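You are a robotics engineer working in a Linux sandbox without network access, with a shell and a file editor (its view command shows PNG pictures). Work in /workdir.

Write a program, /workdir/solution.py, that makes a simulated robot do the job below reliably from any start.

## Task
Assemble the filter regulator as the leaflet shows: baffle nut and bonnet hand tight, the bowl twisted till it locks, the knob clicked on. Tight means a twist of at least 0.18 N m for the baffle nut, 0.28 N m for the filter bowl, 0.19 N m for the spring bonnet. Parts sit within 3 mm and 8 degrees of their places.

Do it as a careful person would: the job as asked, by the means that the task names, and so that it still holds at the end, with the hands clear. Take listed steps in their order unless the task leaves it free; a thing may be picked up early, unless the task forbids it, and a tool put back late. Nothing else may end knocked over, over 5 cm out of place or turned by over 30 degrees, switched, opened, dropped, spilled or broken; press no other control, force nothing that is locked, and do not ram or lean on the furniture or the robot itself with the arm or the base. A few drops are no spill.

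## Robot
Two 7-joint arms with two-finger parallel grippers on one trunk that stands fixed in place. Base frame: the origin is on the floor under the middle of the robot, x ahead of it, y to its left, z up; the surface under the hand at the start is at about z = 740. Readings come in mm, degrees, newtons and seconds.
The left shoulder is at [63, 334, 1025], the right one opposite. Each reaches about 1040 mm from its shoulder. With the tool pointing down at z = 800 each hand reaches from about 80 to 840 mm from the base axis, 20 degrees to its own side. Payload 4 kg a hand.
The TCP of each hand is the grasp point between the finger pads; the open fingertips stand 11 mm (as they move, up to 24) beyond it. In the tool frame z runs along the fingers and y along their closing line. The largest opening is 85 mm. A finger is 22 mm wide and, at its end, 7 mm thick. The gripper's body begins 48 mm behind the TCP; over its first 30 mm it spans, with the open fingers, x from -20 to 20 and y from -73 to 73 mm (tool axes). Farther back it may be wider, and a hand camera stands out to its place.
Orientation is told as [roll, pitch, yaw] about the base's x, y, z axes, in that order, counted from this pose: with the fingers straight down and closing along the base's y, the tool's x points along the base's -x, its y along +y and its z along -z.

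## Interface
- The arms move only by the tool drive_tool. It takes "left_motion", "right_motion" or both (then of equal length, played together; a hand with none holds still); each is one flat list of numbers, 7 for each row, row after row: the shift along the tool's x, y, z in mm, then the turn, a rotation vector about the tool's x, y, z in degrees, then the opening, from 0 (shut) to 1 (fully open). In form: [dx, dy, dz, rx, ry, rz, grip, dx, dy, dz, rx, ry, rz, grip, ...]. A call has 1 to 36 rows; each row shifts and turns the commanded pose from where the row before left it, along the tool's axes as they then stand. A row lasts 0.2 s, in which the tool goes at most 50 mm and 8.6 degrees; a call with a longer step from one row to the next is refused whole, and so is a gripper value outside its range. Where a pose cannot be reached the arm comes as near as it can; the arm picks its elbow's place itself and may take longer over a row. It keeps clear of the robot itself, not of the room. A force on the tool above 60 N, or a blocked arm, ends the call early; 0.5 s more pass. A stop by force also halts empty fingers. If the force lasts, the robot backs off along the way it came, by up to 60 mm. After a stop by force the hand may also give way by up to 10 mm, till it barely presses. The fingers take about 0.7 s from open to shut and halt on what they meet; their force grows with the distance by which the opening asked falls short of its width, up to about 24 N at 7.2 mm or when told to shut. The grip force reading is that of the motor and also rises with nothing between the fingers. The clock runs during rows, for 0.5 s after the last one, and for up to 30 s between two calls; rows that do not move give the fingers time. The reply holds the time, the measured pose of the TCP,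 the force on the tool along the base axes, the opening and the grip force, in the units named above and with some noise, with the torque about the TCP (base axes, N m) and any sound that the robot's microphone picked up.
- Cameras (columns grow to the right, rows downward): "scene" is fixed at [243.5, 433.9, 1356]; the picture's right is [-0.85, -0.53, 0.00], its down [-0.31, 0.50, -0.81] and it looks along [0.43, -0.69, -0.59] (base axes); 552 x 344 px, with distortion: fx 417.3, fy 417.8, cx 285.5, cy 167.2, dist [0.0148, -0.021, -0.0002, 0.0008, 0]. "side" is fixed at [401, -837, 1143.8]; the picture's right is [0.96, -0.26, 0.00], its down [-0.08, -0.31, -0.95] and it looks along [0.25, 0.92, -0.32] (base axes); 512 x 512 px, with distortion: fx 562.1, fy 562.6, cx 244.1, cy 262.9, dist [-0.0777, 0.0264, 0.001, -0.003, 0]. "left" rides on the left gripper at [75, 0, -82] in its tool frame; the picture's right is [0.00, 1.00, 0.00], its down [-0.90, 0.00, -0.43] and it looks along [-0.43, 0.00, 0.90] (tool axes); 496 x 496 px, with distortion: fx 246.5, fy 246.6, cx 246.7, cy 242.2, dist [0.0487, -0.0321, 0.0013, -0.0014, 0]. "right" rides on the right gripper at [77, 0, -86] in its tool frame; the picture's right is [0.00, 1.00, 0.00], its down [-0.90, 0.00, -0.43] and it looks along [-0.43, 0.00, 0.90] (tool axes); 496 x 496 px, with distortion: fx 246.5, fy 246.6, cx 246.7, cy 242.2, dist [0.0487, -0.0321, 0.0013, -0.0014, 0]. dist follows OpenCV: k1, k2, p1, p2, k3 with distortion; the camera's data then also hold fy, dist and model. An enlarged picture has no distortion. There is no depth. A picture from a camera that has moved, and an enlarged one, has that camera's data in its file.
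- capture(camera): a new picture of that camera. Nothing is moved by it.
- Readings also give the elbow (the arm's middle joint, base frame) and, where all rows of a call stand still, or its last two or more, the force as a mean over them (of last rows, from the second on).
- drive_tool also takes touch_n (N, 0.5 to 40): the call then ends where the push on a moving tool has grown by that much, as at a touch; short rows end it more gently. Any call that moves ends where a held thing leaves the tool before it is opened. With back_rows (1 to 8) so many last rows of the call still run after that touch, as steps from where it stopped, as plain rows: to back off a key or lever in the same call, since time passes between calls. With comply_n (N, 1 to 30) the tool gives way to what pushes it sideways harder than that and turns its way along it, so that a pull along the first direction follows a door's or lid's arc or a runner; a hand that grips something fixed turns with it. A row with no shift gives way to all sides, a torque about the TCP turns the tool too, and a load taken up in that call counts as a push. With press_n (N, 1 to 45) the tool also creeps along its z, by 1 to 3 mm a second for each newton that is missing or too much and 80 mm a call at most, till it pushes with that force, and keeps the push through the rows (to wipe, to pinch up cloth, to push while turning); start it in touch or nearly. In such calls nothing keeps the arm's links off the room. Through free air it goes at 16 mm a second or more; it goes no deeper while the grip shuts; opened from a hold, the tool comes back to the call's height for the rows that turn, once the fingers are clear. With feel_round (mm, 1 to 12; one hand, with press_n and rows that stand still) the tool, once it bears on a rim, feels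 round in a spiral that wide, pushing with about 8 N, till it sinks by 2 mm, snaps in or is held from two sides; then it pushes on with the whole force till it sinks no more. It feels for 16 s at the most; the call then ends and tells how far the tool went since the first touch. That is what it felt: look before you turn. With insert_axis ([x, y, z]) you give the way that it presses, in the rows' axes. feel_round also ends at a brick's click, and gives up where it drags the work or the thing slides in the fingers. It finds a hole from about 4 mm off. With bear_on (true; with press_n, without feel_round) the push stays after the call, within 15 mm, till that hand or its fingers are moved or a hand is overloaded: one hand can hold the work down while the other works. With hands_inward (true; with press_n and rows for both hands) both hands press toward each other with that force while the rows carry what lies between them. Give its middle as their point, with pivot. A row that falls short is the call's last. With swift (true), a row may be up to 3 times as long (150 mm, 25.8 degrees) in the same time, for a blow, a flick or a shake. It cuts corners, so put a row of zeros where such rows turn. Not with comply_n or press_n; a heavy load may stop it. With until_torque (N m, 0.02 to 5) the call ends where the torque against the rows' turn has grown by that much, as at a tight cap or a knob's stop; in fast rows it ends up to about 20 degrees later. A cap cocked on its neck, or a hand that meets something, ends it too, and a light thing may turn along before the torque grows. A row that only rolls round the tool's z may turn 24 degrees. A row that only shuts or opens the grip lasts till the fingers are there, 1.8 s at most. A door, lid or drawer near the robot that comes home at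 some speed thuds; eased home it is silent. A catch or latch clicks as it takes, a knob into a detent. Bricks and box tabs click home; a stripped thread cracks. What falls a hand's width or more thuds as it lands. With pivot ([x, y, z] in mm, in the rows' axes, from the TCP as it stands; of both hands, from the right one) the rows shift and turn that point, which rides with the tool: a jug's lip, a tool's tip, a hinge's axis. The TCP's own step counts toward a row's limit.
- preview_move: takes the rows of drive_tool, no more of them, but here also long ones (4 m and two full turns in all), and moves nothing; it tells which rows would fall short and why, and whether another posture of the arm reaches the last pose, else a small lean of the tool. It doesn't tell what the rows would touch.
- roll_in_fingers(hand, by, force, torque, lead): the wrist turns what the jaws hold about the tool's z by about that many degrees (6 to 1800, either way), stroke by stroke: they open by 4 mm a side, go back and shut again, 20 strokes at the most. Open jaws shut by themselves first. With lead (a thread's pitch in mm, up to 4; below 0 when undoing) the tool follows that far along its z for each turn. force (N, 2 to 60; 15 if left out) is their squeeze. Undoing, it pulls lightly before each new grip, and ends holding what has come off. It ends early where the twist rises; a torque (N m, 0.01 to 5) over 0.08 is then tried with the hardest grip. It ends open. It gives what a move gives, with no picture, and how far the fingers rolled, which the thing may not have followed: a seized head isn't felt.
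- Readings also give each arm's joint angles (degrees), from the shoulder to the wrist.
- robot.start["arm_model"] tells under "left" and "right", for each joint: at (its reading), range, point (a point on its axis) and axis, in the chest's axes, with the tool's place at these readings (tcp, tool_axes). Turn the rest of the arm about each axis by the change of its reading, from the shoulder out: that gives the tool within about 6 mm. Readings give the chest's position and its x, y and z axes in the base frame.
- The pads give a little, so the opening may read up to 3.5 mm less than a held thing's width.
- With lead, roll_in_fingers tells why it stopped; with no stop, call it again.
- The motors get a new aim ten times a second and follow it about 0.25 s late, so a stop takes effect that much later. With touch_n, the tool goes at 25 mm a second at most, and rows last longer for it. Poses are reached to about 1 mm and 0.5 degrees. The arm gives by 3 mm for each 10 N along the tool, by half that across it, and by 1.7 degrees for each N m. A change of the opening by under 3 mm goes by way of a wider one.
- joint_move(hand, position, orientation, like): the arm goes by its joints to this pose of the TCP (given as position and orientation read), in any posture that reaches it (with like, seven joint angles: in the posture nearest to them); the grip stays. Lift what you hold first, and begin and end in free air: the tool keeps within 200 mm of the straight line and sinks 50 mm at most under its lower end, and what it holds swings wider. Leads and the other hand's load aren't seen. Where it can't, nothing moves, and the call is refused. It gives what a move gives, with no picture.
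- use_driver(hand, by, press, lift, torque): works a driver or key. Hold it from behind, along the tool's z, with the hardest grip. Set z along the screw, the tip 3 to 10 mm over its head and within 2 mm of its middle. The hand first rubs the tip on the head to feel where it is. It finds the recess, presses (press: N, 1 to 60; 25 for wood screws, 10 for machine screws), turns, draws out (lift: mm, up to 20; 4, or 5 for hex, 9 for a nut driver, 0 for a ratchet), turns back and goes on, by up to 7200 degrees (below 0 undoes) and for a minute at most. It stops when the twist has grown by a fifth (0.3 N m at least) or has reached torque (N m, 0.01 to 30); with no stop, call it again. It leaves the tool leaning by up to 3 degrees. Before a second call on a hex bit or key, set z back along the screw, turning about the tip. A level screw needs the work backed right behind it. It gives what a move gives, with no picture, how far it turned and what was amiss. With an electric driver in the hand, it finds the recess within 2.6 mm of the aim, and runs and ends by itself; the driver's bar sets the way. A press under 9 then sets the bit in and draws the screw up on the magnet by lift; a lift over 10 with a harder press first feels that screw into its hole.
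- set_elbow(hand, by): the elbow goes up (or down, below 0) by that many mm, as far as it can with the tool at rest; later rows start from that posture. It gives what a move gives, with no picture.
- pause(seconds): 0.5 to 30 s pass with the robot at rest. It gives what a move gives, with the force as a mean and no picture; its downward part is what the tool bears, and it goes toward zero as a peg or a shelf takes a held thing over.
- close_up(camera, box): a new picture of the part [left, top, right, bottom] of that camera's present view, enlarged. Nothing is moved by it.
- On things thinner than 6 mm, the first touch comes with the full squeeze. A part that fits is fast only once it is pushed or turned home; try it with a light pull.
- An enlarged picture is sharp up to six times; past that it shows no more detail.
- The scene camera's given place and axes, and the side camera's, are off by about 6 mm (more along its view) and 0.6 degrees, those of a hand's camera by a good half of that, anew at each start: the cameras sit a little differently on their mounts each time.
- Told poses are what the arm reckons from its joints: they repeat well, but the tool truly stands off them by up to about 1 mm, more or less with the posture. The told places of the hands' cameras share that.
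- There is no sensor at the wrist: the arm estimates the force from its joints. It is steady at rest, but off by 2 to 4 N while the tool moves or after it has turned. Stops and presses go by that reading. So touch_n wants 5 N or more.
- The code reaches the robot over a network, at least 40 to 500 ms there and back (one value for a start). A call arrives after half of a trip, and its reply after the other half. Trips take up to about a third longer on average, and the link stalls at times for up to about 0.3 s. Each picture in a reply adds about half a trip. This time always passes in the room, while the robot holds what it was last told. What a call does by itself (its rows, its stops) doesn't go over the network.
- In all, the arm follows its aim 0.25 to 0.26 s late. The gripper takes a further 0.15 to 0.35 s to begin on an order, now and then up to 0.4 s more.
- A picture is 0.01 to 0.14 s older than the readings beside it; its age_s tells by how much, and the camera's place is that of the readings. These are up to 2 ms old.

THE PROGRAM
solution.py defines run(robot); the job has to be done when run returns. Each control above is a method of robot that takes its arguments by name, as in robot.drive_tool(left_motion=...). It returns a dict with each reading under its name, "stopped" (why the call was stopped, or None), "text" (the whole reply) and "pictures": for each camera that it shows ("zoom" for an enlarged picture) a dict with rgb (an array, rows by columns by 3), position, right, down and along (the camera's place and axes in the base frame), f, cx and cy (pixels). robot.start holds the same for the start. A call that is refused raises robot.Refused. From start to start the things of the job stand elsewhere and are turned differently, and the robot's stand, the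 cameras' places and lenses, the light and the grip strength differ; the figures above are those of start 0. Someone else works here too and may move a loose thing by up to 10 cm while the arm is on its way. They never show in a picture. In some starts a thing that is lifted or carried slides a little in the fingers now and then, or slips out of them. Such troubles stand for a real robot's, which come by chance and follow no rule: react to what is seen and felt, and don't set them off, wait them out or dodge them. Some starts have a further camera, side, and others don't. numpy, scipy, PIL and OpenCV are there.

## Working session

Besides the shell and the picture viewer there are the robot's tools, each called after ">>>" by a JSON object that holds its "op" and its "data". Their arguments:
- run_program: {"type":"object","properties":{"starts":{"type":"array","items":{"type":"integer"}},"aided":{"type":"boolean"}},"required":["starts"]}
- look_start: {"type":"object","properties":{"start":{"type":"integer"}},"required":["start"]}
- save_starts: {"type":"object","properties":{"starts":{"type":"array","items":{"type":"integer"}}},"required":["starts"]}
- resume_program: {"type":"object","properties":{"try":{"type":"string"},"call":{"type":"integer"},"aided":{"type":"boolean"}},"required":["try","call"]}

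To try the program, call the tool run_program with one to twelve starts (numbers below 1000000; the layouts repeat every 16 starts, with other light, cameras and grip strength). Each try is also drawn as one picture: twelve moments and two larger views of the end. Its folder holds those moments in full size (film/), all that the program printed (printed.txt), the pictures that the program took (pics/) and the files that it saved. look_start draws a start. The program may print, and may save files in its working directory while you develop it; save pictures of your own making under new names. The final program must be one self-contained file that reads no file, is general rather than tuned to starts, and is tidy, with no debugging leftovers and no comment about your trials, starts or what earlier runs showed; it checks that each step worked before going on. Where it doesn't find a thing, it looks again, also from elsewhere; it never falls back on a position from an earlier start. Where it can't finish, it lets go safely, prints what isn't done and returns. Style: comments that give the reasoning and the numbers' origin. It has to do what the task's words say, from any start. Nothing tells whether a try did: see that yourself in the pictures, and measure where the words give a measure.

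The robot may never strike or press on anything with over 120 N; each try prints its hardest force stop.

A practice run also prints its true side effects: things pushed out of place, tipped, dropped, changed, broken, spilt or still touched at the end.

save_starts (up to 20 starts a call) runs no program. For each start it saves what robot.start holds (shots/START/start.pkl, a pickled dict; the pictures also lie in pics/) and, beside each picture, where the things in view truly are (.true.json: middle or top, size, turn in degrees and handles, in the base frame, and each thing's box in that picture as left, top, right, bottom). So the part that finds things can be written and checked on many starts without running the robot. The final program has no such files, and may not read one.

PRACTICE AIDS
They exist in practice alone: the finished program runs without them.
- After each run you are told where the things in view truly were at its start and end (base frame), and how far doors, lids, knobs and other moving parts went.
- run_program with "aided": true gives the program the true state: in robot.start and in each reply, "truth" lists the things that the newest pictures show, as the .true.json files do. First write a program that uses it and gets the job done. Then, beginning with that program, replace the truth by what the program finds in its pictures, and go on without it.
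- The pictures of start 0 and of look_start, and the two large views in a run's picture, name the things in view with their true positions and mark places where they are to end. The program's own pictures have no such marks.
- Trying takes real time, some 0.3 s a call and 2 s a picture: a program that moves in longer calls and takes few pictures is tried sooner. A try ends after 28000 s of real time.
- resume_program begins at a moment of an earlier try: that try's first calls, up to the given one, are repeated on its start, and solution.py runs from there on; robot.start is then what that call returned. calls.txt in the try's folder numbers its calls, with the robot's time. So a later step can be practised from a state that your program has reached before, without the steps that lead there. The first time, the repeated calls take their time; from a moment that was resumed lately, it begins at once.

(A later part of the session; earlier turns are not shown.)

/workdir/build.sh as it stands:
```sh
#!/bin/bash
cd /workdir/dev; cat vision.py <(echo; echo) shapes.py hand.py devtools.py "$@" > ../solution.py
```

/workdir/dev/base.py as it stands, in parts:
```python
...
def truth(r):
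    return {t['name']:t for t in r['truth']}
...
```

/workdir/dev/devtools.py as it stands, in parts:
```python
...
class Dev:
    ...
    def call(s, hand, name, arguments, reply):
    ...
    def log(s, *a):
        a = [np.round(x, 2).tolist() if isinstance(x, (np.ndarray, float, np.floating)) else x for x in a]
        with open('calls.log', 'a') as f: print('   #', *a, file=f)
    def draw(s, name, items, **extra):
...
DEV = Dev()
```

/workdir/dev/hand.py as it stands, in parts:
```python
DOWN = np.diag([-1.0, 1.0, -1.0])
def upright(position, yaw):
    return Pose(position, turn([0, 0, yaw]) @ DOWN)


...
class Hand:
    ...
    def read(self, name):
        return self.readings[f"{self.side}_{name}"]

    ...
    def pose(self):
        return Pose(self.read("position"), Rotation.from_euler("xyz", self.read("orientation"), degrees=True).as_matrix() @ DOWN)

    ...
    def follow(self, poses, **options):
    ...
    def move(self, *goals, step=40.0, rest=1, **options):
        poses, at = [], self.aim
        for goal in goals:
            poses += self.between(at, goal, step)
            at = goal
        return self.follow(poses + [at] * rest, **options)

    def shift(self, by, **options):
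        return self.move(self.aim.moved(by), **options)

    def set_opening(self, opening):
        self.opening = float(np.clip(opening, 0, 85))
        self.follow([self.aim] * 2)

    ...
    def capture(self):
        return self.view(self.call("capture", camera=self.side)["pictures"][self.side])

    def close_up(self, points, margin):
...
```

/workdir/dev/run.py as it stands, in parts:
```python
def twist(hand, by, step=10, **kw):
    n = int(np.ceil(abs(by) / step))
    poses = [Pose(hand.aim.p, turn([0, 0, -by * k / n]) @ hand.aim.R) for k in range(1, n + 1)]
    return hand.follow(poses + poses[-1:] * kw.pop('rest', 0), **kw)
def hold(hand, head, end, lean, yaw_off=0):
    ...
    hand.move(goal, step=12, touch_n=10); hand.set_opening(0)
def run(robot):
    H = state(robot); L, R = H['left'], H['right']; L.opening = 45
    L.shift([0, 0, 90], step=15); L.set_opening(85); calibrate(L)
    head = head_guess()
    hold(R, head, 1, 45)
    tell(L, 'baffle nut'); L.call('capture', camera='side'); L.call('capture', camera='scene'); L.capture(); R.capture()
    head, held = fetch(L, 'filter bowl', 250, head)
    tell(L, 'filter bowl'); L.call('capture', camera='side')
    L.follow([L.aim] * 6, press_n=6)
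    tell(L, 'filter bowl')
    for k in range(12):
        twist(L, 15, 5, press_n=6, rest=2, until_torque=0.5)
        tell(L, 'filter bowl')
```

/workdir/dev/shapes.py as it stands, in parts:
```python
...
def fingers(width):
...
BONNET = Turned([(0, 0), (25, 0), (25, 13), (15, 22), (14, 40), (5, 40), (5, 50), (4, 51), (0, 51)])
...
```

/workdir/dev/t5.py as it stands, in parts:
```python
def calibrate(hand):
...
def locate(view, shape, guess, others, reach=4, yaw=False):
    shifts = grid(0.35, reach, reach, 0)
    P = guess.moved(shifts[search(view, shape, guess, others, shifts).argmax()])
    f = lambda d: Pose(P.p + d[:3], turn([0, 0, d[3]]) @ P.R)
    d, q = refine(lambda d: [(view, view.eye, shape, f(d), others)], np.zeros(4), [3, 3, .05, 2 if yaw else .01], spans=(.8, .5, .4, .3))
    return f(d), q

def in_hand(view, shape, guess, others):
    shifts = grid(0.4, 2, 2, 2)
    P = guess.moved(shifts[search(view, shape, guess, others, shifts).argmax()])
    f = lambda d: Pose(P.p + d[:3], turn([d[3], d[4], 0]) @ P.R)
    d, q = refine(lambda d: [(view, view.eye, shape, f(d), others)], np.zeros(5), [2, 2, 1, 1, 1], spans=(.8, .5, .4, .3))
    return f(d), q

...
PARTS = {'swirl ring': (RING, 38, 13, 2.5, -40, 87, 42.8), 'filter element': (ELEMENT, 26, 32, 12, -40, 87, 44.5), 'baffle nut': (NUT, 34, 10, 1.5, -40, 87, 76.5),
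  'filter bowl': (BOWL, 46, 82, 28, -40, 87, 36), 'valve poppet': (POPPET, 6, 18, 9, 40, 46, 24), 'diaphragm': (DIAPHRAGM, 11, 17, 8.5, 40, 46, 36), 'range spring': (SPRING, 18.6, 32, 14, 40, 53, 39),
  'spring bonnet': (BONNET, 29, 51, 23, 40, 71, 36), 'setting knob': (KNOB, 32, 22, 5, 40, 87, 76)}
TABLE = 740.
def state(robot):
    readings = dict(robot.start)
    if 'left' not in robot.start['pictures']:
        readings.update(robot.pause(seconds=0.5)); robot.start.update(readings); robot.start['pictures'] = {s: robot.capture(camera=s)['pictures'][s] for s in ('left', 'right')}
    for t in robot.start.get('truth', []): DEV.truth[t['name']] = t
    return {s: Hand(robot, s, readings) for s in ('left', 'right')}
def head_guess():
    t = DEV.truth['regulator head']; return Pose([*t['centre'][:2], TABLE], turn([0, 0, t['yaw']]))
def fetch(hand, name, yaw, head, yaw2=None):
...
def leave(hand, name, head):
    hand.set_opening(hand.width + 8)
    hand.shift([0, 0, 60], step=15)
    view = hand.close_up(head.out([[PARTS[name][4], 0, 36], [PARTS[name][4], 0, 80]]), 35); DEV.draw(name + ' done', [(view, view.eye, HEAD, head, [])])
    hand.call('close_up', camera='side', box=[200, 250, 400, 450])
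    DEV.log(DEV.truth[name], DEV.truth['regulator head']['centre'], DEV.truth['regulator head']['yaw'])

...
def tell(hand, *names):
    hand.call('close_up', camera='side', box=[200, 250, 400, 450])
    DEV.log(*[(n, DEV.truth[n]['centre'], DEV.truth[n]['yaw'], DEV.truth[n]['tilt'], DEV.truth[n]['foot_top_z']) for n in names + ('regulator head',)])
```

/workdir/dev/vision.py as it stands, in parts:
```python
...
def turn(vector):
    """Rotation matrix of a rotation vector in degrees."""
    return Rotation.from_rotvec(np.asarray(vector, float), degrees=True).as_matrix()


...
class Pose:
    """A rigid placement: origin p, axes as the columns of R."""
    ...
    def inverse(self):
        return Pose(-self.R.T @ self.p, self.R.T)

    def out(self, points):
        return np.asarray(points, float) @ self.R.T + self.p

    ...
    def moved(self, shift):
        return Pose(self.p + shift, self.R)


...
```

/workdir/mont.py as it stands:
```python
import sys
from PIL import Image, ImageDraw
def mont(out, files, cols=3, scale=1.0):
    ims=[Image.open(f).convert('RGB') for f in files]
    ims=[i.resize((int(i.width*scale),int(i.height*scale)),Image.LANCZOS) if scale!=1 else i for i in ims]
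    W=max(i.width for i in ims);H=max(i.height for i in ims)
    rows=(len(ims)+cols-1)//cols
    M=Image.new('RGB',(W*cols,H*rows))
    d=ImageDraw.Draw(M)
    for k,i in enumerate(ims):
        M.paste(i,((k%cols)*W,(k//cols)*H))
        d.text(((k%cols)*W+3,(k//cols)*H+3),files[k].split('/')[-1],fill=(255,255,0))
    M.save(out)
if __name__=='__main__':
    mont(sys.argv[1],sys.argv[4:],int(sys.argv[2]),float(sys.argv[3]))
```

View /workdir/pics/m1.png

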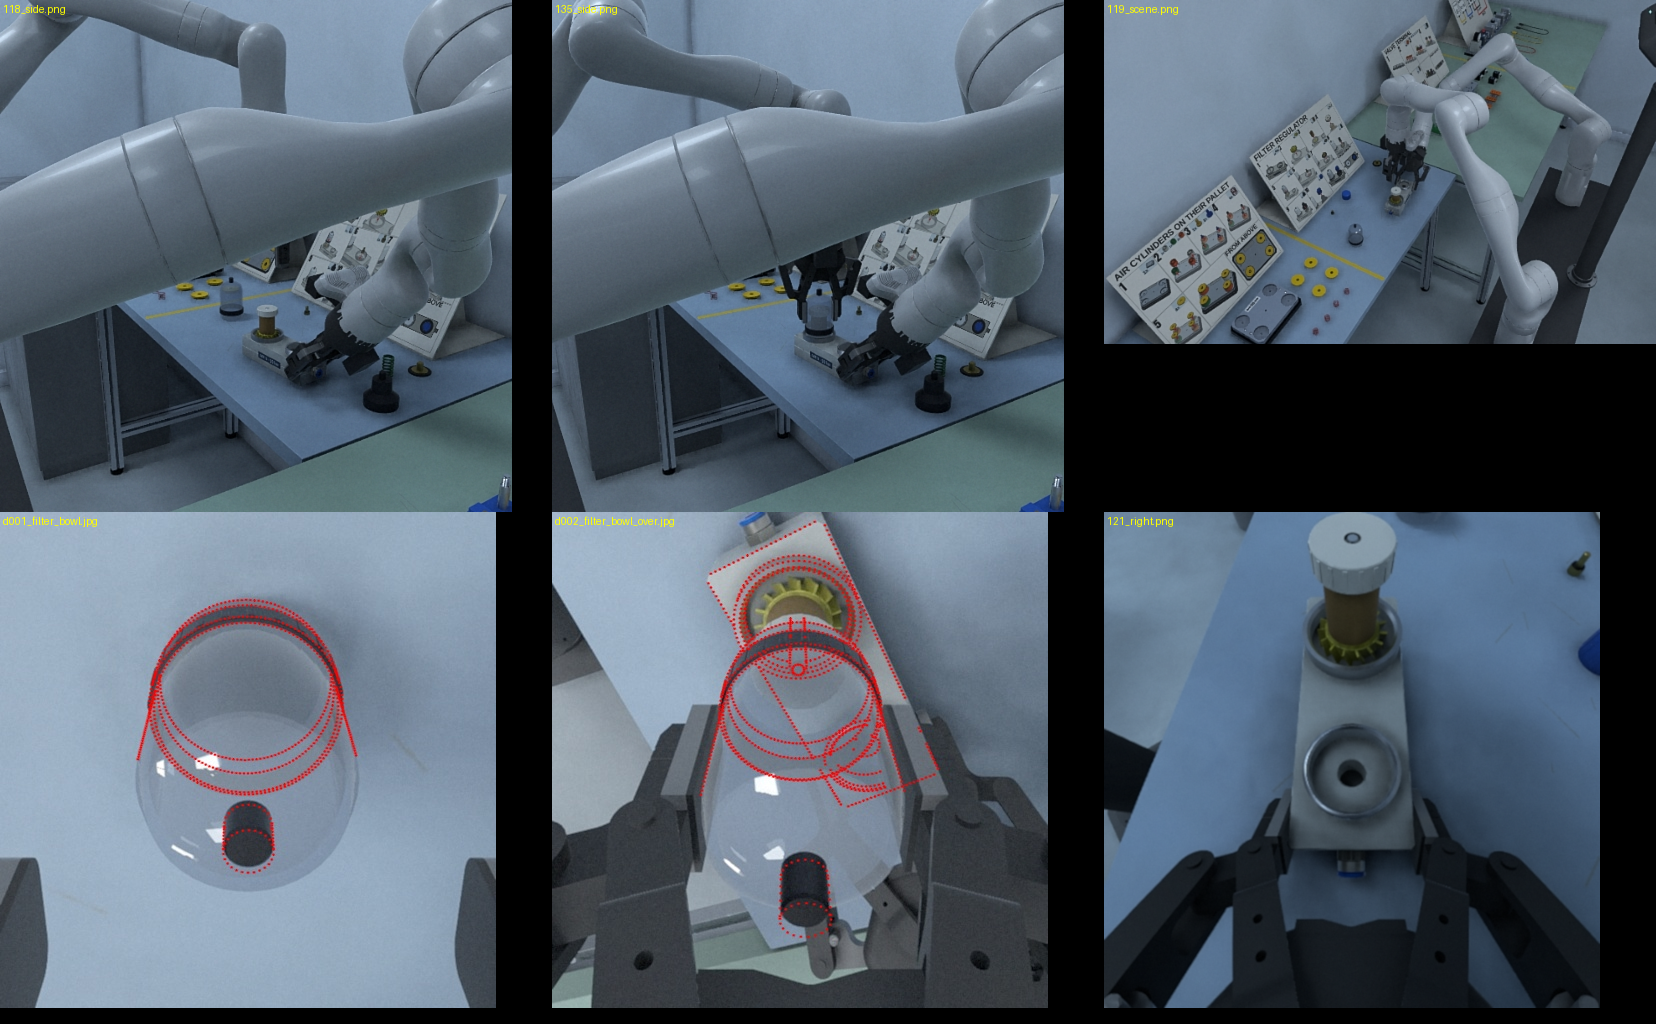

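```bash
cd /workdir && tail -3 runs/011_start2/calls.txt && python3 - <<'EOF'
import re
s=open('dev/run.py').read()
s=s[:s.index('def run(robot)')]+'''
def unhold(hand):
    hand.set_opening(80); hand.shift(-hand.aim.R[:, 2] * 70, step=20); hand.shift([0, 0, 100])
def park(hand):
    hand.opening = 85; hand.move(Pose([*hand.aim.p[:2], 950], hand.aim.R), upright([480, hand.sign * 330, 950], 0))
def run(robot):
    H = state(robot); L, R = H['left'], H['right']
    L.set_opening(70); L.shift([0, 0, 90], step=15); L.set_opening(85); calibrate(L)
    head = head_guess()
    unhold(R); park(R); calibrate(R)
    head, held = fetch(L, 'valve poppet', 0, head); tell(L, 'valve poppet'); leave(L, 'valve poppet', head); park(L)
    head, held = fetch(R, 'diaphragm', 0, head); tell(R, 'diaphragm'); leave(R, 'diaphragm', head)
    head, held = fetch(R, 'range spring', 0, head); tell(R, 'range spring'); leave(R, 'range spring', head)
    park(R)
    hold(L, head, -1, 45); L.capture()
    head, held = fetch(R, 'spring bonnet', 0, head); tell(R, 'spring bonnet'); R.call('capture', camera='side')
    R.follow([R.aim] * 6, press_n=6); tell(R, 'spring bonnet')
    for k in range(9):
        twist(R, 30, 6, press_n=6, rest=2, until_torque=0.5)
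        tell(R, 'spring bonnet')
'''
open('dev/run.py','w').write(s)
EOF
./build.sh t5.py run.py
```

```text
137 333.6 s close_up
138 335.3 s drive_tool
139 335.4 s close_up
```

>>> {"op": "resume_program", "data": {"try": "011_start2", "call": 128, "aided": true}}

```text
start 2: the program ran to its end; ended at 458 s after 99 calls; force stops 0; side effects: fr head is still touched; fr bonnet is still touched; picture: runs/012_start2/film.png
truly, at the start (base frame, mm): regulator head middle [606.0, 1.0, 783.0], turned -37.0 degrees; swirl ring middle [531.0, 192.0, 746.0], turned 70.0 degrees; filter element middle [522.0, 127.0, 756.0], turned -79.0 degrees; valve poppet middle [754.0, 155.0, 749.0], turned -89.0 degrees; diaphragm middle [753.0, -152.0, 748.0], turned 104.0 degrees; range spring middle [701.0, -134.0, 756.0], turned 104.0 degrees; baffle nut middle [647.0, 141.0, 745.0], turned -123.0 degrees; filter bowl middle [617.0, 222.0, 781.0], turned 172.0 degrees; spring bonnet middle [630.0, -196.0, 765.0], turned -52.0 degrees; setting knob middle [757.0, 62.0, 751.0], turned -133.0 degrees; switching valve middle [545.0, -448.0, 773.0], turned -90.0 degrees; switching valve middle [633.0, -448.0, 773.0], turned -90.0 degrees; switching valve middle [545.0, -512.0, 773.0], turned -90.0 degrees; switching valve middle [633.0, -512.0, 773.0], turned -90.0 degrees; blanking plate middle [730.0, -480.0, 749.0], turned -90.0 degrees; seal plate middle [520.0, -606.0, 752.0], turned -90.0 degrees
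truly, at the end (base frame, mm): regulator head middle [581.0, -16.0, 783.0], turned -83.0 degrees; swirl ring middle [577.0, 24.0, 782.0], turned 28.0 degrees; filter element middle [577.0, 24.0, 801.0], turned -125.0 degrees; diaphragm middle [585.0, -55.0, 784.0], turned 104.0 degrees; range spring middle [585.0, -56.0, 796.0], turned 104.0 degrees; baffle nut middle [577.0, 24.0, 822.0], turned 148.0 degrees; filter bowl middle [577.0, 24.0, 817.0], turned 82.0 degrees; spring bonnet middle [586.0, -55.0, 805.0], turned 38.0 degrees; setting knob middle [757.0, 62.0, 751.0], turned -133.0 degrees; regulator leaflet middle [897.0, 74.0, 873.0], turned -90.0 degrees; cylinder cap middle [614.0, 366.0, 744.0], turned -55.0 degrees; cylinder cap middle [692.0, 366.0, 744.0], turned 15.0 degrees; coil spring middle [538.0, 400.0, 747.0], turned 120.0 degrees; cylinder cap middle [610.0, 438.0, 744.0], turned -90.0 degrees; switching valve middle [545.0, -448.0, 773.0], turned -90.0 degrees; switching valve middle [633.0, -448.0, 773.0], turned -90.0 degrees
```

```bash
cd /workdir && sed -e "s/ ('regulator head.*//" -e 's/stopped: .*/STOP/' runs/012_start2/calls.log | cut -c1-200 | sed -n '12,200p'; r=runs/012_start2; python3 mont.py pics/m1.png 4 0.8 $r/d0*.jpg
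```

```text
16 350.3  left: 3 [754.1 154.1 772.8] yaw 0.0 F [1.6 2.7 -1.1] T -0.11 w 25.5 g 0 
17 351.9  left: 2 [754.1 154.2 772.8] yaw 0.0 F [1.2 2.8 -0.8] T -0.11 w 6.1 g 29 
18 352.9  left: 2 [753.5 154.5 782.4] yaw 0.0 F [-1.1 1.7 -1.0] T -0.15 w 6.1 g 30 
19 358.3  left: 17 [586.7 -56.6 829.9] yaw 0.1 F [-0.9 1.7 -1.4] T -0.02 w 6.1 g 29 
   # held [-0.73, 0.0, 32.8] [-1.9, 0.2, 35.31] [-1.97, 0.27, 57.27] 0.58
   # head [583.15, -16.05, 740.07] -83.21 0.47
21 359.7  left: 2 [586.9 -56.0 827.3] yaw 0.1 F [-0.2 2.8 -1.2] T 0.02 w 6.1 g 29 
22 360.7  left: 2 [585.4 -55.2 824.2] yaw 0.1 F [0.3 3.2 -1.4] T 0.07 w 6.1 g 30 
   # off [0.59, -0.65, -2.83]
23 362.6  left: 8 touch_n: 6 [585.4 -55.2 808.9] yaw 0.2 F [-0.1 0.6 0.1] T -0.09 w 6.1 g 30 STOP
   # part bottom at [-0.59, 0.65, 33.53]
   # ('valve poppet', [585.0, -55.0, 785.0], -89.0, 2, [776.0, 794.0])
25 364.3  left: 2 [585.5 -55.3 808.9] yaw 0.1 F [-0.1 0.8 0.0] T -0.08 w 14.1 g 0 
26 365.9  left: 5 [585.9 -54.9 868.8] yaw 0.1 F [-0.9 1.0 -0.3] T -0.17 w 14.1 g 0 
   # {'name': 'valve poppet', 'centre': [588.0, -57.0, 767.0], 'size': [12.0, 12.0, 18.0], 'yaw': -97.0, 'tilt': 0, 'foot_top_z': [758.0, 776.0]} [582.0, -16.0, 783.0] -83.0
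29 369.8  left: 14 [481.3 330.1 950.1] yaw 0.1 F [-1.6 0.7 -0.4] T -0.15 w 85.1 g 0 
30 373.8  right: 15 [752.9 -150.7 791.1] yaw 0.5 F [-0.7 0.4 -0.7] T -0.05 w 31.5 g 0 
   # diaphragm [751.57, -150.92, 739.9] 0.77
32 375.5  right: 3 [751.4 -150.2 772.7] yaw 0.5 F [-1.7 0.9 -0.9] T -0.09 w 31.5 g 0 
33 377.1  right: 2 [751.4 -150.1 772.8] yaw 0.5 F [-1.2 0.1 -1.1] T -0.07 w 10.6 g 31 
34 378.1  right: 2 [751.6 -149.2 782.2] yaw 0.5 F [-1.2 0.1 -1.1] T -0.21 w 10.6 g 31 
35 381.9  right: 15 [587.1 -56.3 828.5] yaw 0.4 F [-0.7 0.3 -1.9] T -0.17 w 10.6 g 32 
   # held [-0.05, 0.0, 32.91] [-1.06, 0.13, 33.57] [0.57, -0.35, 57.3] 0.74
   # head [580.14, -15.94, 739.96] -83.53 0.49
37 383.4  right: 2 [583.4 -56.3 825.3] yaw 0.4 F [-1.0 1.5 -1.1] T -0.04 w 10.6 g 31 
38 384.4  right: 2 [583.2 -55.2 822.6] yaw 0.4 F [-0.9 1.2 -1.1] T -0.12 w 10.6 g 32 
   # off [0.39, -0.51, -3.07]
39 386.2  right: 6 touch_n: 6 [584.0 -56.0 809.0] yaw 0.4 F [-1.1 -0.6 3.4] T 0.04 w 10.6 g 32 
   # part bottom at [0.47, -0.29, 35.47]
   # ('diaphragm', [586.0, -56.0, 784.0], 104.0, 0, [776.0, 793.0])
41 388.4  right: 2 [584.0 -56.1 808.9] yaw 0.4 F [0.2 -0.7 -0.6] T -0.01 w 18.2 g 0 
42 390.0  right: 5 [583.7 -55.6 866.8] yaw 0.4 F [0.4 -0.3 -1.3] T -0.02 w 18.2 g 0 
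   # {'name': 'diaphragm', 'centre': [586.0, -56.0, 784.0], 'size': [37.0, 37.0, 17.0], 'yaw': 104.0, 'tilt': 0, 'foot_top_z': [776.0, 793.0]} [582.0, -16.0, 783.0] -83.0
45 392.8  right: 9 [702.1 -133.6 806.0] yaw 0.4 F [-0.1 -0.3 -0.5] T -0.07 w 38.4 g 0 
   # range spring [698.53, -132.9, 740.0] 0.67
47 394.3  right: 3 [698.5 -132.4 777.9] yaw 0.5 F [0.7 -0.9 -0.8] T -0.1 w 38.4 g 0 
48 395.7  right: 2 [698.5 -132.3 778.0] yaw 0.5 F [0.8 -1.2 -0.4] T -0.09 w 18.6 g 32 
49 396.7  right: 2 [698.9 -131.7 788.0] yaw 0.5 F [0.6 -0.9 -0.8] T 0.05 w 18.6 g 32 
50 399.9  right: 13 [583.8 -56.7 840.1] yaw 0.4 F [0.2 -0.5 -0.3] T 0.01 w 18.6 g 31 
   # held [-0.03, 0.0, 38.01] [-2.86, -0.04, 39.12] [0.33, 0.27, 57.3] 0.5
   # head [579.86, -15.93, 739.87] -83.4 0.48
52 401.4  right: 2 [582.0 -55.3 838.5] yaw 0.4 F [0.3 -0.7 0.0] T 0.1 w 18.6 g 31 
53 402.4  right: 2 [581.0 -55.9 835.3] yaw 0.4 F [-0.5 -0.6 -0.7] T -0.08 w 18.6 g 31 
   # off [0.6, 0.4, -3.31]
54 404.6  right: 7 touch_n: 6 [582.0 -56.2 818.0] yaw 0.4 F [1.4 -0.5 1.0] T 0.01 w 18.6 g 31 STOP
   # part bottom at [0.47, -0.69, 39.02]
   # ('range spring', [585.0, -56.0, 796.0], 104.0, 0, [780.0, 812.0])
56 406.2  right: 2 [582.0 -56.2 818.0] yaw 0.4 F [0.4 -0.6 -0.1] T -0.01 w 27.0 g 0 
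57 407.8  right: 5 [582.3 -56.4 878.3] yaw 0.5 F [0.2 0.1 -0.4] T 0.11 w 27.0 g 0 
   # {'name': 'range spring', 'centre': [585.0, -56.0, 796.0], 'size': [19.0, 19.0, 32.0], 'yaw': 104.0, 'tilt': 0, 'foot_top_z': [780.0, 812.0]} [582.0, -16.0, 783.0] -83.0
60 411.0  right: 11 [479.9 -329.9 950.3] yaw 0.1 F [0.5 1.2 0.2] T 0.09 w 85.1 g 0 
61 415.6  left: 20 [569.5 89.2 809.1] yaw 96.9 F [-1.1 -2.2 -1.6] T 0.16 w 80.2 g 0 
62 418.8  left: 7 touch_n: 10 [573.8 46.6 767.1] yaw 96.8 F [0.2 1.2 0.6] T 0.04 w 80.2 g 0 
63 420.9  left: 2 [573.9 47.1 767.0] yaw 96.9 F [-0.8 1.5 1.2] T 0.11 w 55.9 g 31 
65 423.9  right: 11 [629.8 -195.7 826.0] yaw 0.1 F [0.6 0.5 0.3] T 0.06 w 49.0 g 0 
   # spring bonnet [627.98, -195.0, 740.02] 0.65
67 425.6  right: 4 [628.4 -195.5 786.6] yaw 0.1 F [1.1 0.6 -0.9] T 0.06 w 49.0 g 0 
68 427.2  right: 2 [628.5 -195.6 787.0] yaw 0.1 F [0.7 0.4 -0.3] T 0.09 w 28.9 g 32 
69 428.2  right: 2 [627.9 -195.4 796.8] yaw 0.1 F [-0.6 0.4 -2.1] T 0.03 w 28.9 g 31 
70 431.2  right: 12 [584.2 -56.3 867.2] yaw 0.1 F [1.6 -0.3 -0.9] T 0.1 w 28.9 g 32 
   # held [0.52, 0.0, 46.98] [-0.19, 0.17, 47.6] [0.32, -0.33, 57.3] 0.59
   # head [579.61, -15.67, 739.83] -82.91 0.65
72 432.6  right: 2 [583.6 -55.3 864.3] yaw 0.1 F [1.4 -0.3 -0.3] T 0.2 w 28.9 g 31 
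73 433.6  right: 2 [584.9 -54.9 861.8] yaw 0.1 F [0.4 0.0 -0.5] T 0.17 w 28.9 g 32 
   # off [-0.71, -0.64, -3.38]
74 436.6  right: 12 touch_n: 6 [584.9 -55.5 828.4] yaw 0.1 F [0.1 0.1 0.0] T -0.19 w 28.9 g 31 STOP
   # part bottom at [0.71, 0.04, 40.98]
   # ('spring bonnet', [586.0, -56.0, 807.0], -52.0, 0, [781.0, 832.0])
77 438.7  right: 6 press_n: 6 [584.9 -55.4 828.4] yaw 0.1 F [-0.9 -1.1 5.6] T -0.12 w 28.9 g 31 
   # ('spring bonnet', [586.0, -56.0, 807.0], -52.0, 0, [781.0, 832.0])
79 440.9  right: 7 press_n: 6 until_torque: 0.5 [585.1 -54.8 828.0] yaw -29.9 F [-2.1 -2.0 4.9] T -0.1 w 28.9 g 32 
   # ('spring bonnet', [586.0, -56.0, 807.0], -82.0, 0, [781.0, 832.0])
81 443.0  right: 7 press_n: 6 until_torque: 0.5 [585.3 -54.6 827.9] yaw -59.6 F [-1.0 0.1 4.8] T -0.09 w 28.9 g 32 
   # ('spring bonnet', [586.0, -56.0, 806.0], -112.0, 0, [781.0, 832.0])
83 445.2  right: 7 press_n: 6 until_torque: 0.5 [585.6 -54.6 827.7] yaw -89.9 F [-1.0 -1.8 5.7] T 0.01 w 28.9 g 31 
   # ('spring bonnet', [586.0, -56.0, 806.0], -142.0, 0, [781.0, 832.0])
85 447.4  right: 7 press_n: 6 until_torque: 0.5 [585.8 -54.7 827.6] yaw -119.9 F [-0.7 -1.4 5.3] T -0.08 w 28.9 g 31 
   # ('spring bonnet', [586.0, -56.0, 806.0], -172.0, 0, [781.0, 832.0])
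87 449.5  right: 7 press_n: 6 until_torque: 0.5 [586.0 -55.0 827.4] yaw -150.1 F [-1.1 -0.3 6.4] T -0.11 w 28.9 g 32 
   # ('spring bonnet', [586.0, -56.0, 806.0], 158.0, 0, [780.0, 831.0])
89 451.7  right: 7 press_n: 6 until_torque: 0.5 [586.0 -55.6 827.3] yaw 179.9 F [0.0 -1.1 4.9] T 0.03 w 28.9 g 31 
   # ('spring bonnet', [586.0, -56.0, 806.0], 128.0, 0, [780.0, 831.0])
91 453.9  right: 7 press_n: 6 until_torque: 0.5 [585.8 -55.7 827.1] yaw 150.0 F [-0.3 -2.2 6.0] T -0.12 w 28.9 g 32 
   # ('spring bonnet', [586.0, -56.0, 806.0], 98.0, 0, [780.0, 831.0])
93 456.0  right: 7 press_n: 6 until_torque: 0.5 [585.6 -55.8 826.9] yaw 120.2 F [-1.1 -3.9 6.1] T -0.19 w 28.9 g 31 
   # ('spring bonnet', [586.0, -56.0, 805.0], 68.0, 0, [780.0, 831.0])
95 458.2  right: 7 press_n: 6 until_torque: 0.5 [585.5 -55.8 826.8] yaw 90.2 F [-0.6 -2.7 6.1] T -0.05 w 28.9 g 31 
   # ('spring bonnet', [586.0, -55.0, 805.0], 38.0, 0, [780.0, 831.0])
```

View /workdir/pics/m1.png

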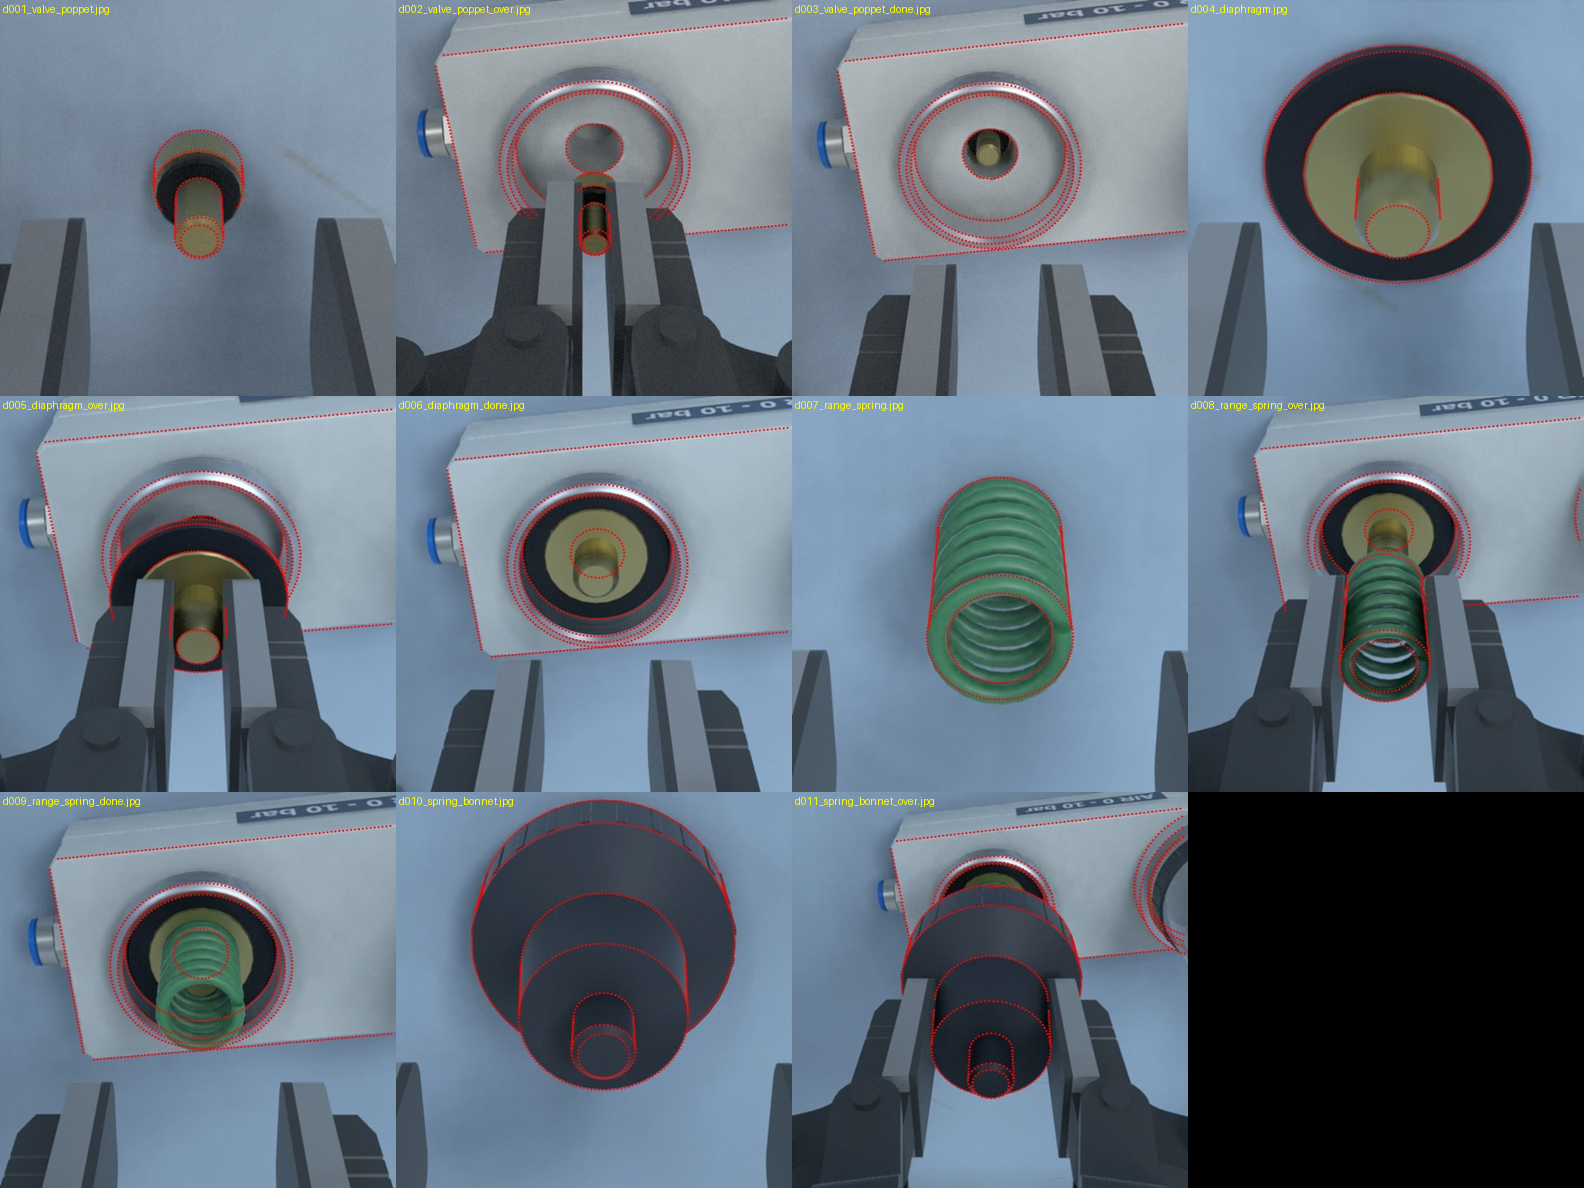

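```bash
cd /workdir && tail -2 runs/012_start2/calls.txt && python3 - <<'EOF'
s=open('dev/run.py').read()
s=s[:s.index('def run(robot)')]+'''
def run(robot):
    H = state(robot); L, R = H['left'], H['right']; L.opening = 0; R.opening = 0
    R.set_opening(45); twist(R, -200, 20)
    for k in range(3):
        r = R.call('roll_in_fingers', hand='right', by=720, lead=2.0, torque=0.3, force=20); R.aim = R.pose; R.opening = R.width
        DEV.log(r['text'][-400:])
        tell(R, 'spring bonnet')
        if r['fingers rolled'] < 700: break
    R.call('pause', seconds=.5)
    R.set_opening(0); R.call('pause', seconds=.5)
    for k in range(6):
        twist(R, 6, 3, rest=3); tell(R, 'spring bonnet')
    R.set_opening(45); R.call('pause', seconds=.5)
    R.shift([0, 0, 80]); park(R); unhold(L); park(L); calibrate(L)
    head = head_guess()
    hand = L; name = 'setting knob'; shape, dia, height, tip, sx, mouth, seat = PARTS[name]
    c = DEV.truth[name]['centre']; hand.opening = 52
    Rk = turn([0, 0, -21]) @ turn([0, -10, 0]) @ DOWN
    hand.move(Pose([c[0], c[1], 900], Rk), Pose([c[0], c[1], 790], Rk))
    P = Pose([c[0], c[1], TABLE]); view = hand.close_up(P.out([[0, 0, 0], [0, 0, height]]), 30)
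    P, q = locate(view, shape, P, [(fingers(hand.width), view.tool)]); DEV.draw(name, [(view, view.eye, shape, P, [(fingers(hand.width), view.tool)])])
    hand.move(Pose(P.p + [0, 0, 12] - Rk[:, 2] * 16, Rk), step=10); hand.set_opening(0); held = hand.pose.inverse() * P
    hand.shift([0, 0, 130]); 
    goal = Pose(head.out([40, 0, 92]), P.R) * held.inverse()
    hand.move(goal.moved([0, 0, 40]), goal)
    view = hand.close_up([hand.pose.out(held.p), head.out([sx, 0, 36])], 32); F = (fingers(hand.width), view.tool)
    P, q = in_hand(view, shape, view.tool * held, [F]); held = view.tool.inverse() * P
    B, q = locate(view, BONNET, Pose(head.out([40, 0, 36])), [F, (shape, P)]); DEV.log(B.p, P.p, q)
    DEV.draw(name, [(view, view.eye, shape, P, [F]), (view, view.eye, BONNET, B, [F, (shape, P)])])
    hand.shift(B.p + [0, 0, 53] - P.p, step=5)
    hand.shift([0, 0, -20], step=4, touch_n=6); tell(hand, name)
    for k in range(8):
        hand.shift([0, 0, -1.5], step=1, rest=3); tell(hand, name)
        if hand.read('wrist_force')[2] > 25: break
'''
open('dev/run.py','w').write(s)
EOF
./build.sh t5.py run.py
```

```text
226 458.2 s drive_tool
227 458.3 s close_up
```

>>> {"op": "resume_program", "data": {"try": "012_start2", "call": 227, "aided": true}}

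```text
start 2: the program ran to its end; ended at 570 s after 59 calls; force stops 0; side effects: fr knob is still touched; picture: runs/013_start2/film.png
truly, at the start (base frame, mm): regulator head middle [606.0, 1.0, 783.0], turned -37.0 degrees; swirl ring middle [531.0, 192.0, 746.0], turned 70.0 degrees; filter element middle [522.0, 127.0, 756.0], turned -79.0 degrees; valve poppet middle [754.0, 155.0, 749.0], turned -89.0 degrees; diaphragm middle [753.0, -152.0, 748.0], turned 104.0 degrees; range spring middle [701.0, -134.0, 756.0], turned 104.0 degrees; baffle nut middle [647.0, 141.0, 745.0], turned -123.0 degrees; filter bowl middle [617.0, 222.0, 781.0], turned 172.0 degrees; spring bonnet middle [630.0, -196.0, 765.0], turned -52.0 degrees; setting knob middle [757.0, 62.0, 751.0], turned -133.0 degrees; switching valve middle [545.0, -448.0, 773.0], turned -90.0 degrees; switching valve middle [633.0, -448.0, 773.0], turned -90.0 degrees; switching valve middle [545.0, -512.0, 773.0], turned -90.0 degrees; switching valve middle [633.0, -512.0, 773.0], turned -90.0 degrees; blanking plate middle [730.0, -480.0, 749.0], turned -90.0 degrees; seal plate middle [520.0, -606.0, 752.0], turned -90.0 degrees
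truly, at the end (base frame, mm): regulator head middle [582.0, -16.0, 784.0], turned -83.0 degrees; swirl ring middle [578.0, 23.0, 782.0], turned 28.0 degrees; filter element middle [577.0, 24.0, 801.0], turned -125.0 degrees; valve poppet middle [587.0, -56.0, 767.0], turned -97.0 degrees; diaphragm middle [586.0, -56.0, 785.0], turned 104.0 degrees; range spring middle [586.0, -56.0, 796.0], turned 104.0 degrees; baffle nut middle [577.0, 24.0, 822.0], turned 148.0 degrees; filter bowl middle [577.0, 24.0, 817.0], turned 82.0 degrees; spring bonnet middle [587.0, -56.0, 802.0], turned 127.0 degrees; setting knob middle [587.0, -56.0, 827.0], turned -132.0 degrees; switching valve middle [545.0, -448.0, 773.0], turned -90.0 degrees; switching valve middle [545.0, -512.0, 773.0], turned -90.0 degrees; switching valve middle [633.0, -448.0, 773.0], turned -90.0 degrees; switching valve middle [633.0, -512.0, 773.0], turned -90.0 degrees; regulator leaflet middle [897.0, 74.0, 873.0], turned -90.0 degrees; seal plate middle [520.0, -606.0, 752.0], turned -90.0 degrees
```

```bash
cd /workdir && sed -e "s/ ('regulator head.*//" -e 's/stopped: "stopped in row.*/STOP/' runs/013_start2/calls.log | cut -c1-480; r=runs/013_start2; python3 mont.py pics/m1.png 3 1 $r/d0*.jpg $r/film/$(ls $r/film | tail -1)
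```

```text
1 461.7  right: 2 [585.6 -55.6 826.7] yaw 90.2 F [-1.0 -1.2 1.9] T 0.03 w 44.8 g 0 
2 465.2  right: 10 [584.7 -55.1 824.8] yaw -69.6 F [-0.6 0.2 -0.3] T -0.09 w 44.8 g 0 
3 511.5 roll_in_fingers hand: right by: 720 lead: 2.0 torque: 0.3 force: 20 [585.1 -55.0 822.3] yaw 81.0 F [0.0 -0.9 1.1] T -0.17 w 42.9 g 0 stopped: the twist at the wrist rose to the torque asked for fingers rolled: 592.0 strokes: 5
   # n force: [-0.01, -1.06, 1.2]
right_torque: [0.33, -0.02, -0.17]
right_width: 42.9
right_grip_force: 0.0
right_joint angles: [34.5, 50.6, 13.8, 71.0, -12.2, 60.0, -118.4]
right_elbow: [331.9, -149.9, 1291.1]
chest position: [0.2, -0.1, 1024.8]
chest axes: [[1.0, 0.0, 0.0], [0.0, 1.0, 0.0], [0.0, 0.0, 1.0]]
fingers rolled: 592.0
strokes: 5
stopped: the twist at the wrist rose to the torque asked for
   # ('spring bonnet', [586.0, -56.0, 802.0], 132.0, 0, [776.0, 827.0])
5 512.8 pause seconds: 0.5 [585.0 -55.0 822.2] yaw 81.0 F [0.3 -0.8 0.6] T -0.19 w 42.9 g 0 
6 514.2  right: 2 [585.4 -55.1 822.4] yaw 80.9 F [1.3 -1.5 0.9] T -0.19 w 28.9 g 32 
7 515.4 pause seconds: 0.5 [585.2 -55.1 822.4] yaw 80.9 F [1.1 -1.8 0.8] T -0.16 w 28.9 g 31 
8 517.0  right: 5 [585.0 -54.6 822.4] yaw 75.2 F [-1.1 -1.1 -0.1] T 0.04 w 28.9 g 31 
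   # ('spring bonnet', [585.0, -56.0, 802.0], 130.0, 0, [776.0, 827.0])
10 518.7  right: 5 [585.1 -54.6 822.3] yaw 69.5 F [-1.1 0.1 0.6] T 0.23 w 29.3 g 31 
   # ('spring bonnet', [585.0, -56.0, 802.0], 127.0, 0, [776.0, 827.0])
12 520.5  right: 5 [585.1 -55.4 822.3] yaw 63.3 F [-0.3 -0.6 0.8] T 0.18 w 29.3 g 32 
   # ('spring bonnet', [585.0, -56.0, 802.0], 127.0, 0, [776.0, 827.0])
14 522.3  right: 5 [584.6 -55.4 822.3] yaw 57.0 F [-0.5 -1.1 1.6] T 0.05 w 29.3 g 31 
   # ('spring bonnet', [585.0, -56.0, 802.0], 127.0, 0, [776.0, 827.0])
16 524.0  right: 5 [585.2 -54.5 822.3] yaw 51.3 F [0.1 -0.8 1.1] T 0.2 w 29.3 g 32 
   # ('spring bonnet', [585.0, -56.0, 802.0], 127.0, 0, [776.0, 827.0])
18 525.8  right: 5 [584.9 -55.0 822.4] yaw 45.4 F [0.9 0.6 0.1] T 0.06 w 28.9 g 32 
   # ('spring bonnet', [585.0, -56.0, 802.0], 127.0, 0, [776.0, 827.0])
20 527.4  right: 2 [584.9 -55.0 822.3] yaw 44.9 F [-0.1 0.1 0.2] T -0.09 w 44.8 g 0 
21 528.5 pause seconds: 0.5 [584.9 -55.0 822.4] yaw 44.9 F [-0.1 0.3 0.4] T -0.1 w 44.8 g 0 
22 529.7  right: 3 [584.6 -55.1 902.9] yaw 44.9 F [-1.2 0.0 1.0] T -0.2 w 44.8 g 0 
23 532.5  right: 11 [478.7 -329.7 950.2] yaw -0.2 F [0.5 0.5 -0.1] T -0.02 w 84.7 g 0 
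24 533.9  left: 2 [574.0 47.5 766.8] yaw 96.6 F [-1.1 0.1 0.4] T 0.0 w 80.9 g 0 
25 535.5  left: 5 [568.2 97.2 815.9] yaw 96.7 F [-0.3 -0.2 0.4] T -0.19 w 80.9 g 0 
26 536.9  left: 4 [567.9 96.5 916.2] yaw 96.6 F [0.6 1.1 0.1] T -0.17 w 80.9 g 0 
27 541.0  left: 17 [480.1 329.9 950.2] yaw 0.3 F [0.1 2.0 0.8] T -0.17 w 85.1 g 0 
   # cal [1.59, -1.91, -1.97, -0.0, 0.01, 0.02] 0.97
31 545.1  left: 14 [757.0 62.5 789.7] yaw -21.0 F [-1.3 2.6 2.2] T -0.18 w 52.4 g 0 
33 546.8  left: 4 [755.7 63.6 767.3] yaw -21.0 F [0.9 4.1 2.4] T -0.22 w 52.4 g 0 
34 548.4  left: 2 [755.7 63.5 767.5] yaw -21.0 F [0.7 4.3 2.4] T -0.2 w 32.3 g 31 
35 550.2  left: 5 [756.1 63.4 897.3] yaw -21.0 F [1.0 2.7 2.3] T -0.14 w 32.3 g 31 
36 552.4  left: 8 [583.6 -55.3 859.6] yaw -20.9 F [0.4 3.6 1.9] T -0.17 w 32.3 g 31 
   # [587.78, -55.59, 775.97] [585.64, -55.21, 832.8] 0.47
38 553.8  left: 2 [586.0 -56.2 856.0] yaw -20.9 F [0.3 2.7 0.7] T -0.25 w 32.3 g 31 
39 555.1  left: 6 touch_n: 6 [585.5 -55.7 851.9] yaw -20.9 F [1.0 2.2 0.9] T -0.09 w 32.3 g 31 STOP
   # ('setting knob', [587.0, -56.0, 835.0], -132.0, 0, [824.0, 846.0])
41 556.9  left: 5 [585.9 -55.4 851.0] yaw -20.9 F [-0.7 1.7 2.0] T -0.1 w 32.3 g 32 
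   # ('setting knob', [587.0, -56.0, 835.0], -132.0, 0, [823.0, 846.0])
43 558.6  left: 5 [585.7 -55.8 849.1] yaw -20.9 F [0.0 1.7 1.9] T 0.01 w 32.3 g 31 
   # ('setting knob', [587.0, -56.0, 833.0], -132.0, 0, [822.0, 844.0])
45 560.4  left: 5 [585.9 -55.7 848.2] yaw -20.9 F [1.3 0.8 1.7] T 0.06 w 32.3 g 31 
   # ('setting knob', [587.0, -56.0, 832.0], -132.0, 0, [821.0, 843.0])
47 562.2  left: 5 [585.6 -55.5 846.3] yaw -20.9 F [1.0 1.3 3.9] T 0.06 w 32.3 g 31 
   # ('setting knob', [587.0, -56.0, 830.0], -132.0, 0, [819.0, 841.0])
49 564.0  left: 5 [585.8 -55.5 845.3] yaw -20.9 F [-1.5 1.7 4.1] T 0.04 w 32.3 g 32 
   # ('setting knob', [587.0, -56.0, 829.0], -132.0, 0, [818.0, 840.0])
51 565.7  left: 5 [585.9 -55.3 844.8] yaw -20.9 F [-1.9 0.8 6.1] T -0.01 w 32.3 g 31 
   # ('setting knob', [587.0, -56.0, 828.0], -132.0, 0, [817.0, 839.0])
53 567.6  left: 5 [585.9 -55.4 844.7] yaw -20.9 F [-1.5 0.8 6.7] T -0.06 w 32.3 g 32 
   # ('setting knob', [587.0, -56.0, 828.0], -132.0, 0, [817.0, 839.0])
55 569.4  left: 5 [585.5 -55.4 843.9] yaw -20.9 F [-4.5 2.6 8.3] T -0.03 w 32.3 g 31 heard: snap
   # ('setting knob', [587.0, -56.0, 827.0], -132.0, 0, [816.0, 838.0])
```

View /workdir/pics/m1.png

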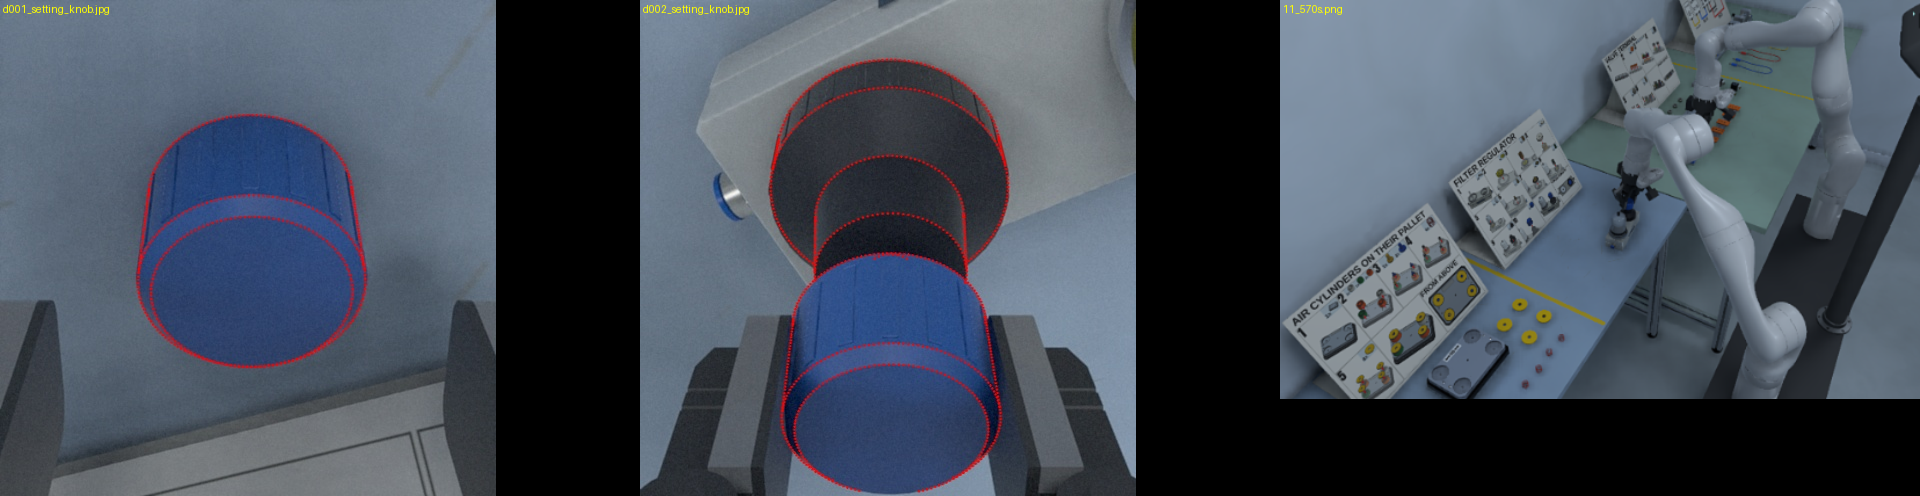

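```bash
cd /workdir && ls runs/006_start1 runs/005_start2 | head -80; sed -n '/def run/,$p' runs/006_start1/solution.py; ls dev
```

```text
runs/005_start2:
calls.txt
film
film.png
left_boss0.pkl
left_boss0.png
left_boss1.pkl
left_boss1.png
left_boss2.pkl
left_boss2.png
left_boss3.pkl
left_boss3.png
left_boss4.pkl
left_boss4.png
left_boss5.pkl
left_boss5.png
left_stud0.pkl
left_stud0.png
left_stud1.pkl
left_stud1.png
left_stud2.pkl
left_stud2.png
left_stud3.pkl
left_stud3.png
left_stud4.pkl
left_stud4.png
left_stud5.pkl
left_stud5.png
pics
printed.txt
right_boss0.pkl
right_boss0.png
right_boss1.pkl
right_boss1.png
right_boss2.pkl
right_boss2.png
right_boss3.pkl
right_boss3.png
right_boss4.pkl
right_boss4.png
right_boss5.pkl
right_boss5.png
right_boss6.pkl
right_boss6.png
right_boss7.pkl
right_boss7.png
right_boss8.pkl
right_boss8.png
right_boss9.pkl
right_boss9.png
right_fing20_-1.pkl
right_fing20_-1.png
right_fing20_1.pkl
right_fing20_1.png
right_fing50_-1.pkl
right_fing50_-1.png
right_fing50_1.pkl
right_fing50_1.png
right_fing85_-1.pkl
right_fing85_-1.png
right_fing85_1.pkl
right_fing85_1.png
right_full20.pkl
right_full20.png
right_full50.pkl
right_full50.png
right_full85.pkl
right_full85.png
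right_stud0.pkl
right_stud0.png
right_stud1.pkl
right_stud1.png
right_stud2.pkl
right_stud2.png
right_stud3.pkl
right_stud3.png
right_stud4.pkl
right_stud4.png
right_stud5.pkl
right_stud5.png
def run(robot):
    b = Bot(robot); T = truth(robot.start)
    H=np.array(T['regulator head']['centre']); a=np.radians(T['regulator head']['yaw']); u=np.array([np.cos(a),np.sin(a),0])
    pickle.dump(T,open('truth.pkl','wb'))
    for h,sg in (('right',-1),('left',1)):
        p0,_=b.pose(h); o='left' if h=='right' else 'right'
        b.go(o,[400,-sg*450,1000],rot(0))
        for k,(d,yaw,pitch,roll) in enumerate([((-30,0,980),0,0,0),((-30,0,870),0,0,0),((-30,0,870),-90,0,0),((-30,0,870),-175,0,0),((-30,0,980),-175,0,0),((-30,0,980),-90,0,0)]):
            b.go(h,[H[0]+d[0],H[1]+d[1],d[2]],rot(yaw,pitch,roll),hold=2)
            zoom(b,h,H,90,f'{h}_head{k}')
        b.go(h,[H[0]-60,H[1]+sg*60,980],rot(0),hold=2)
        p,R=b.pose(h)
        b.keep(f'{h}_full', b.call('capture',camera=h)['pictures'][h], h)
        for s in (-1,1): zoom(b,h,p+R@[0,s*42.5,0],30,f'{h}_fing_{s}')
base.py
devtools.py
hand.py
hough.py
off.py
run.py
shapes.py
t1.py
t2.py
t3.py
t4.py
t5.py
vision.py
```

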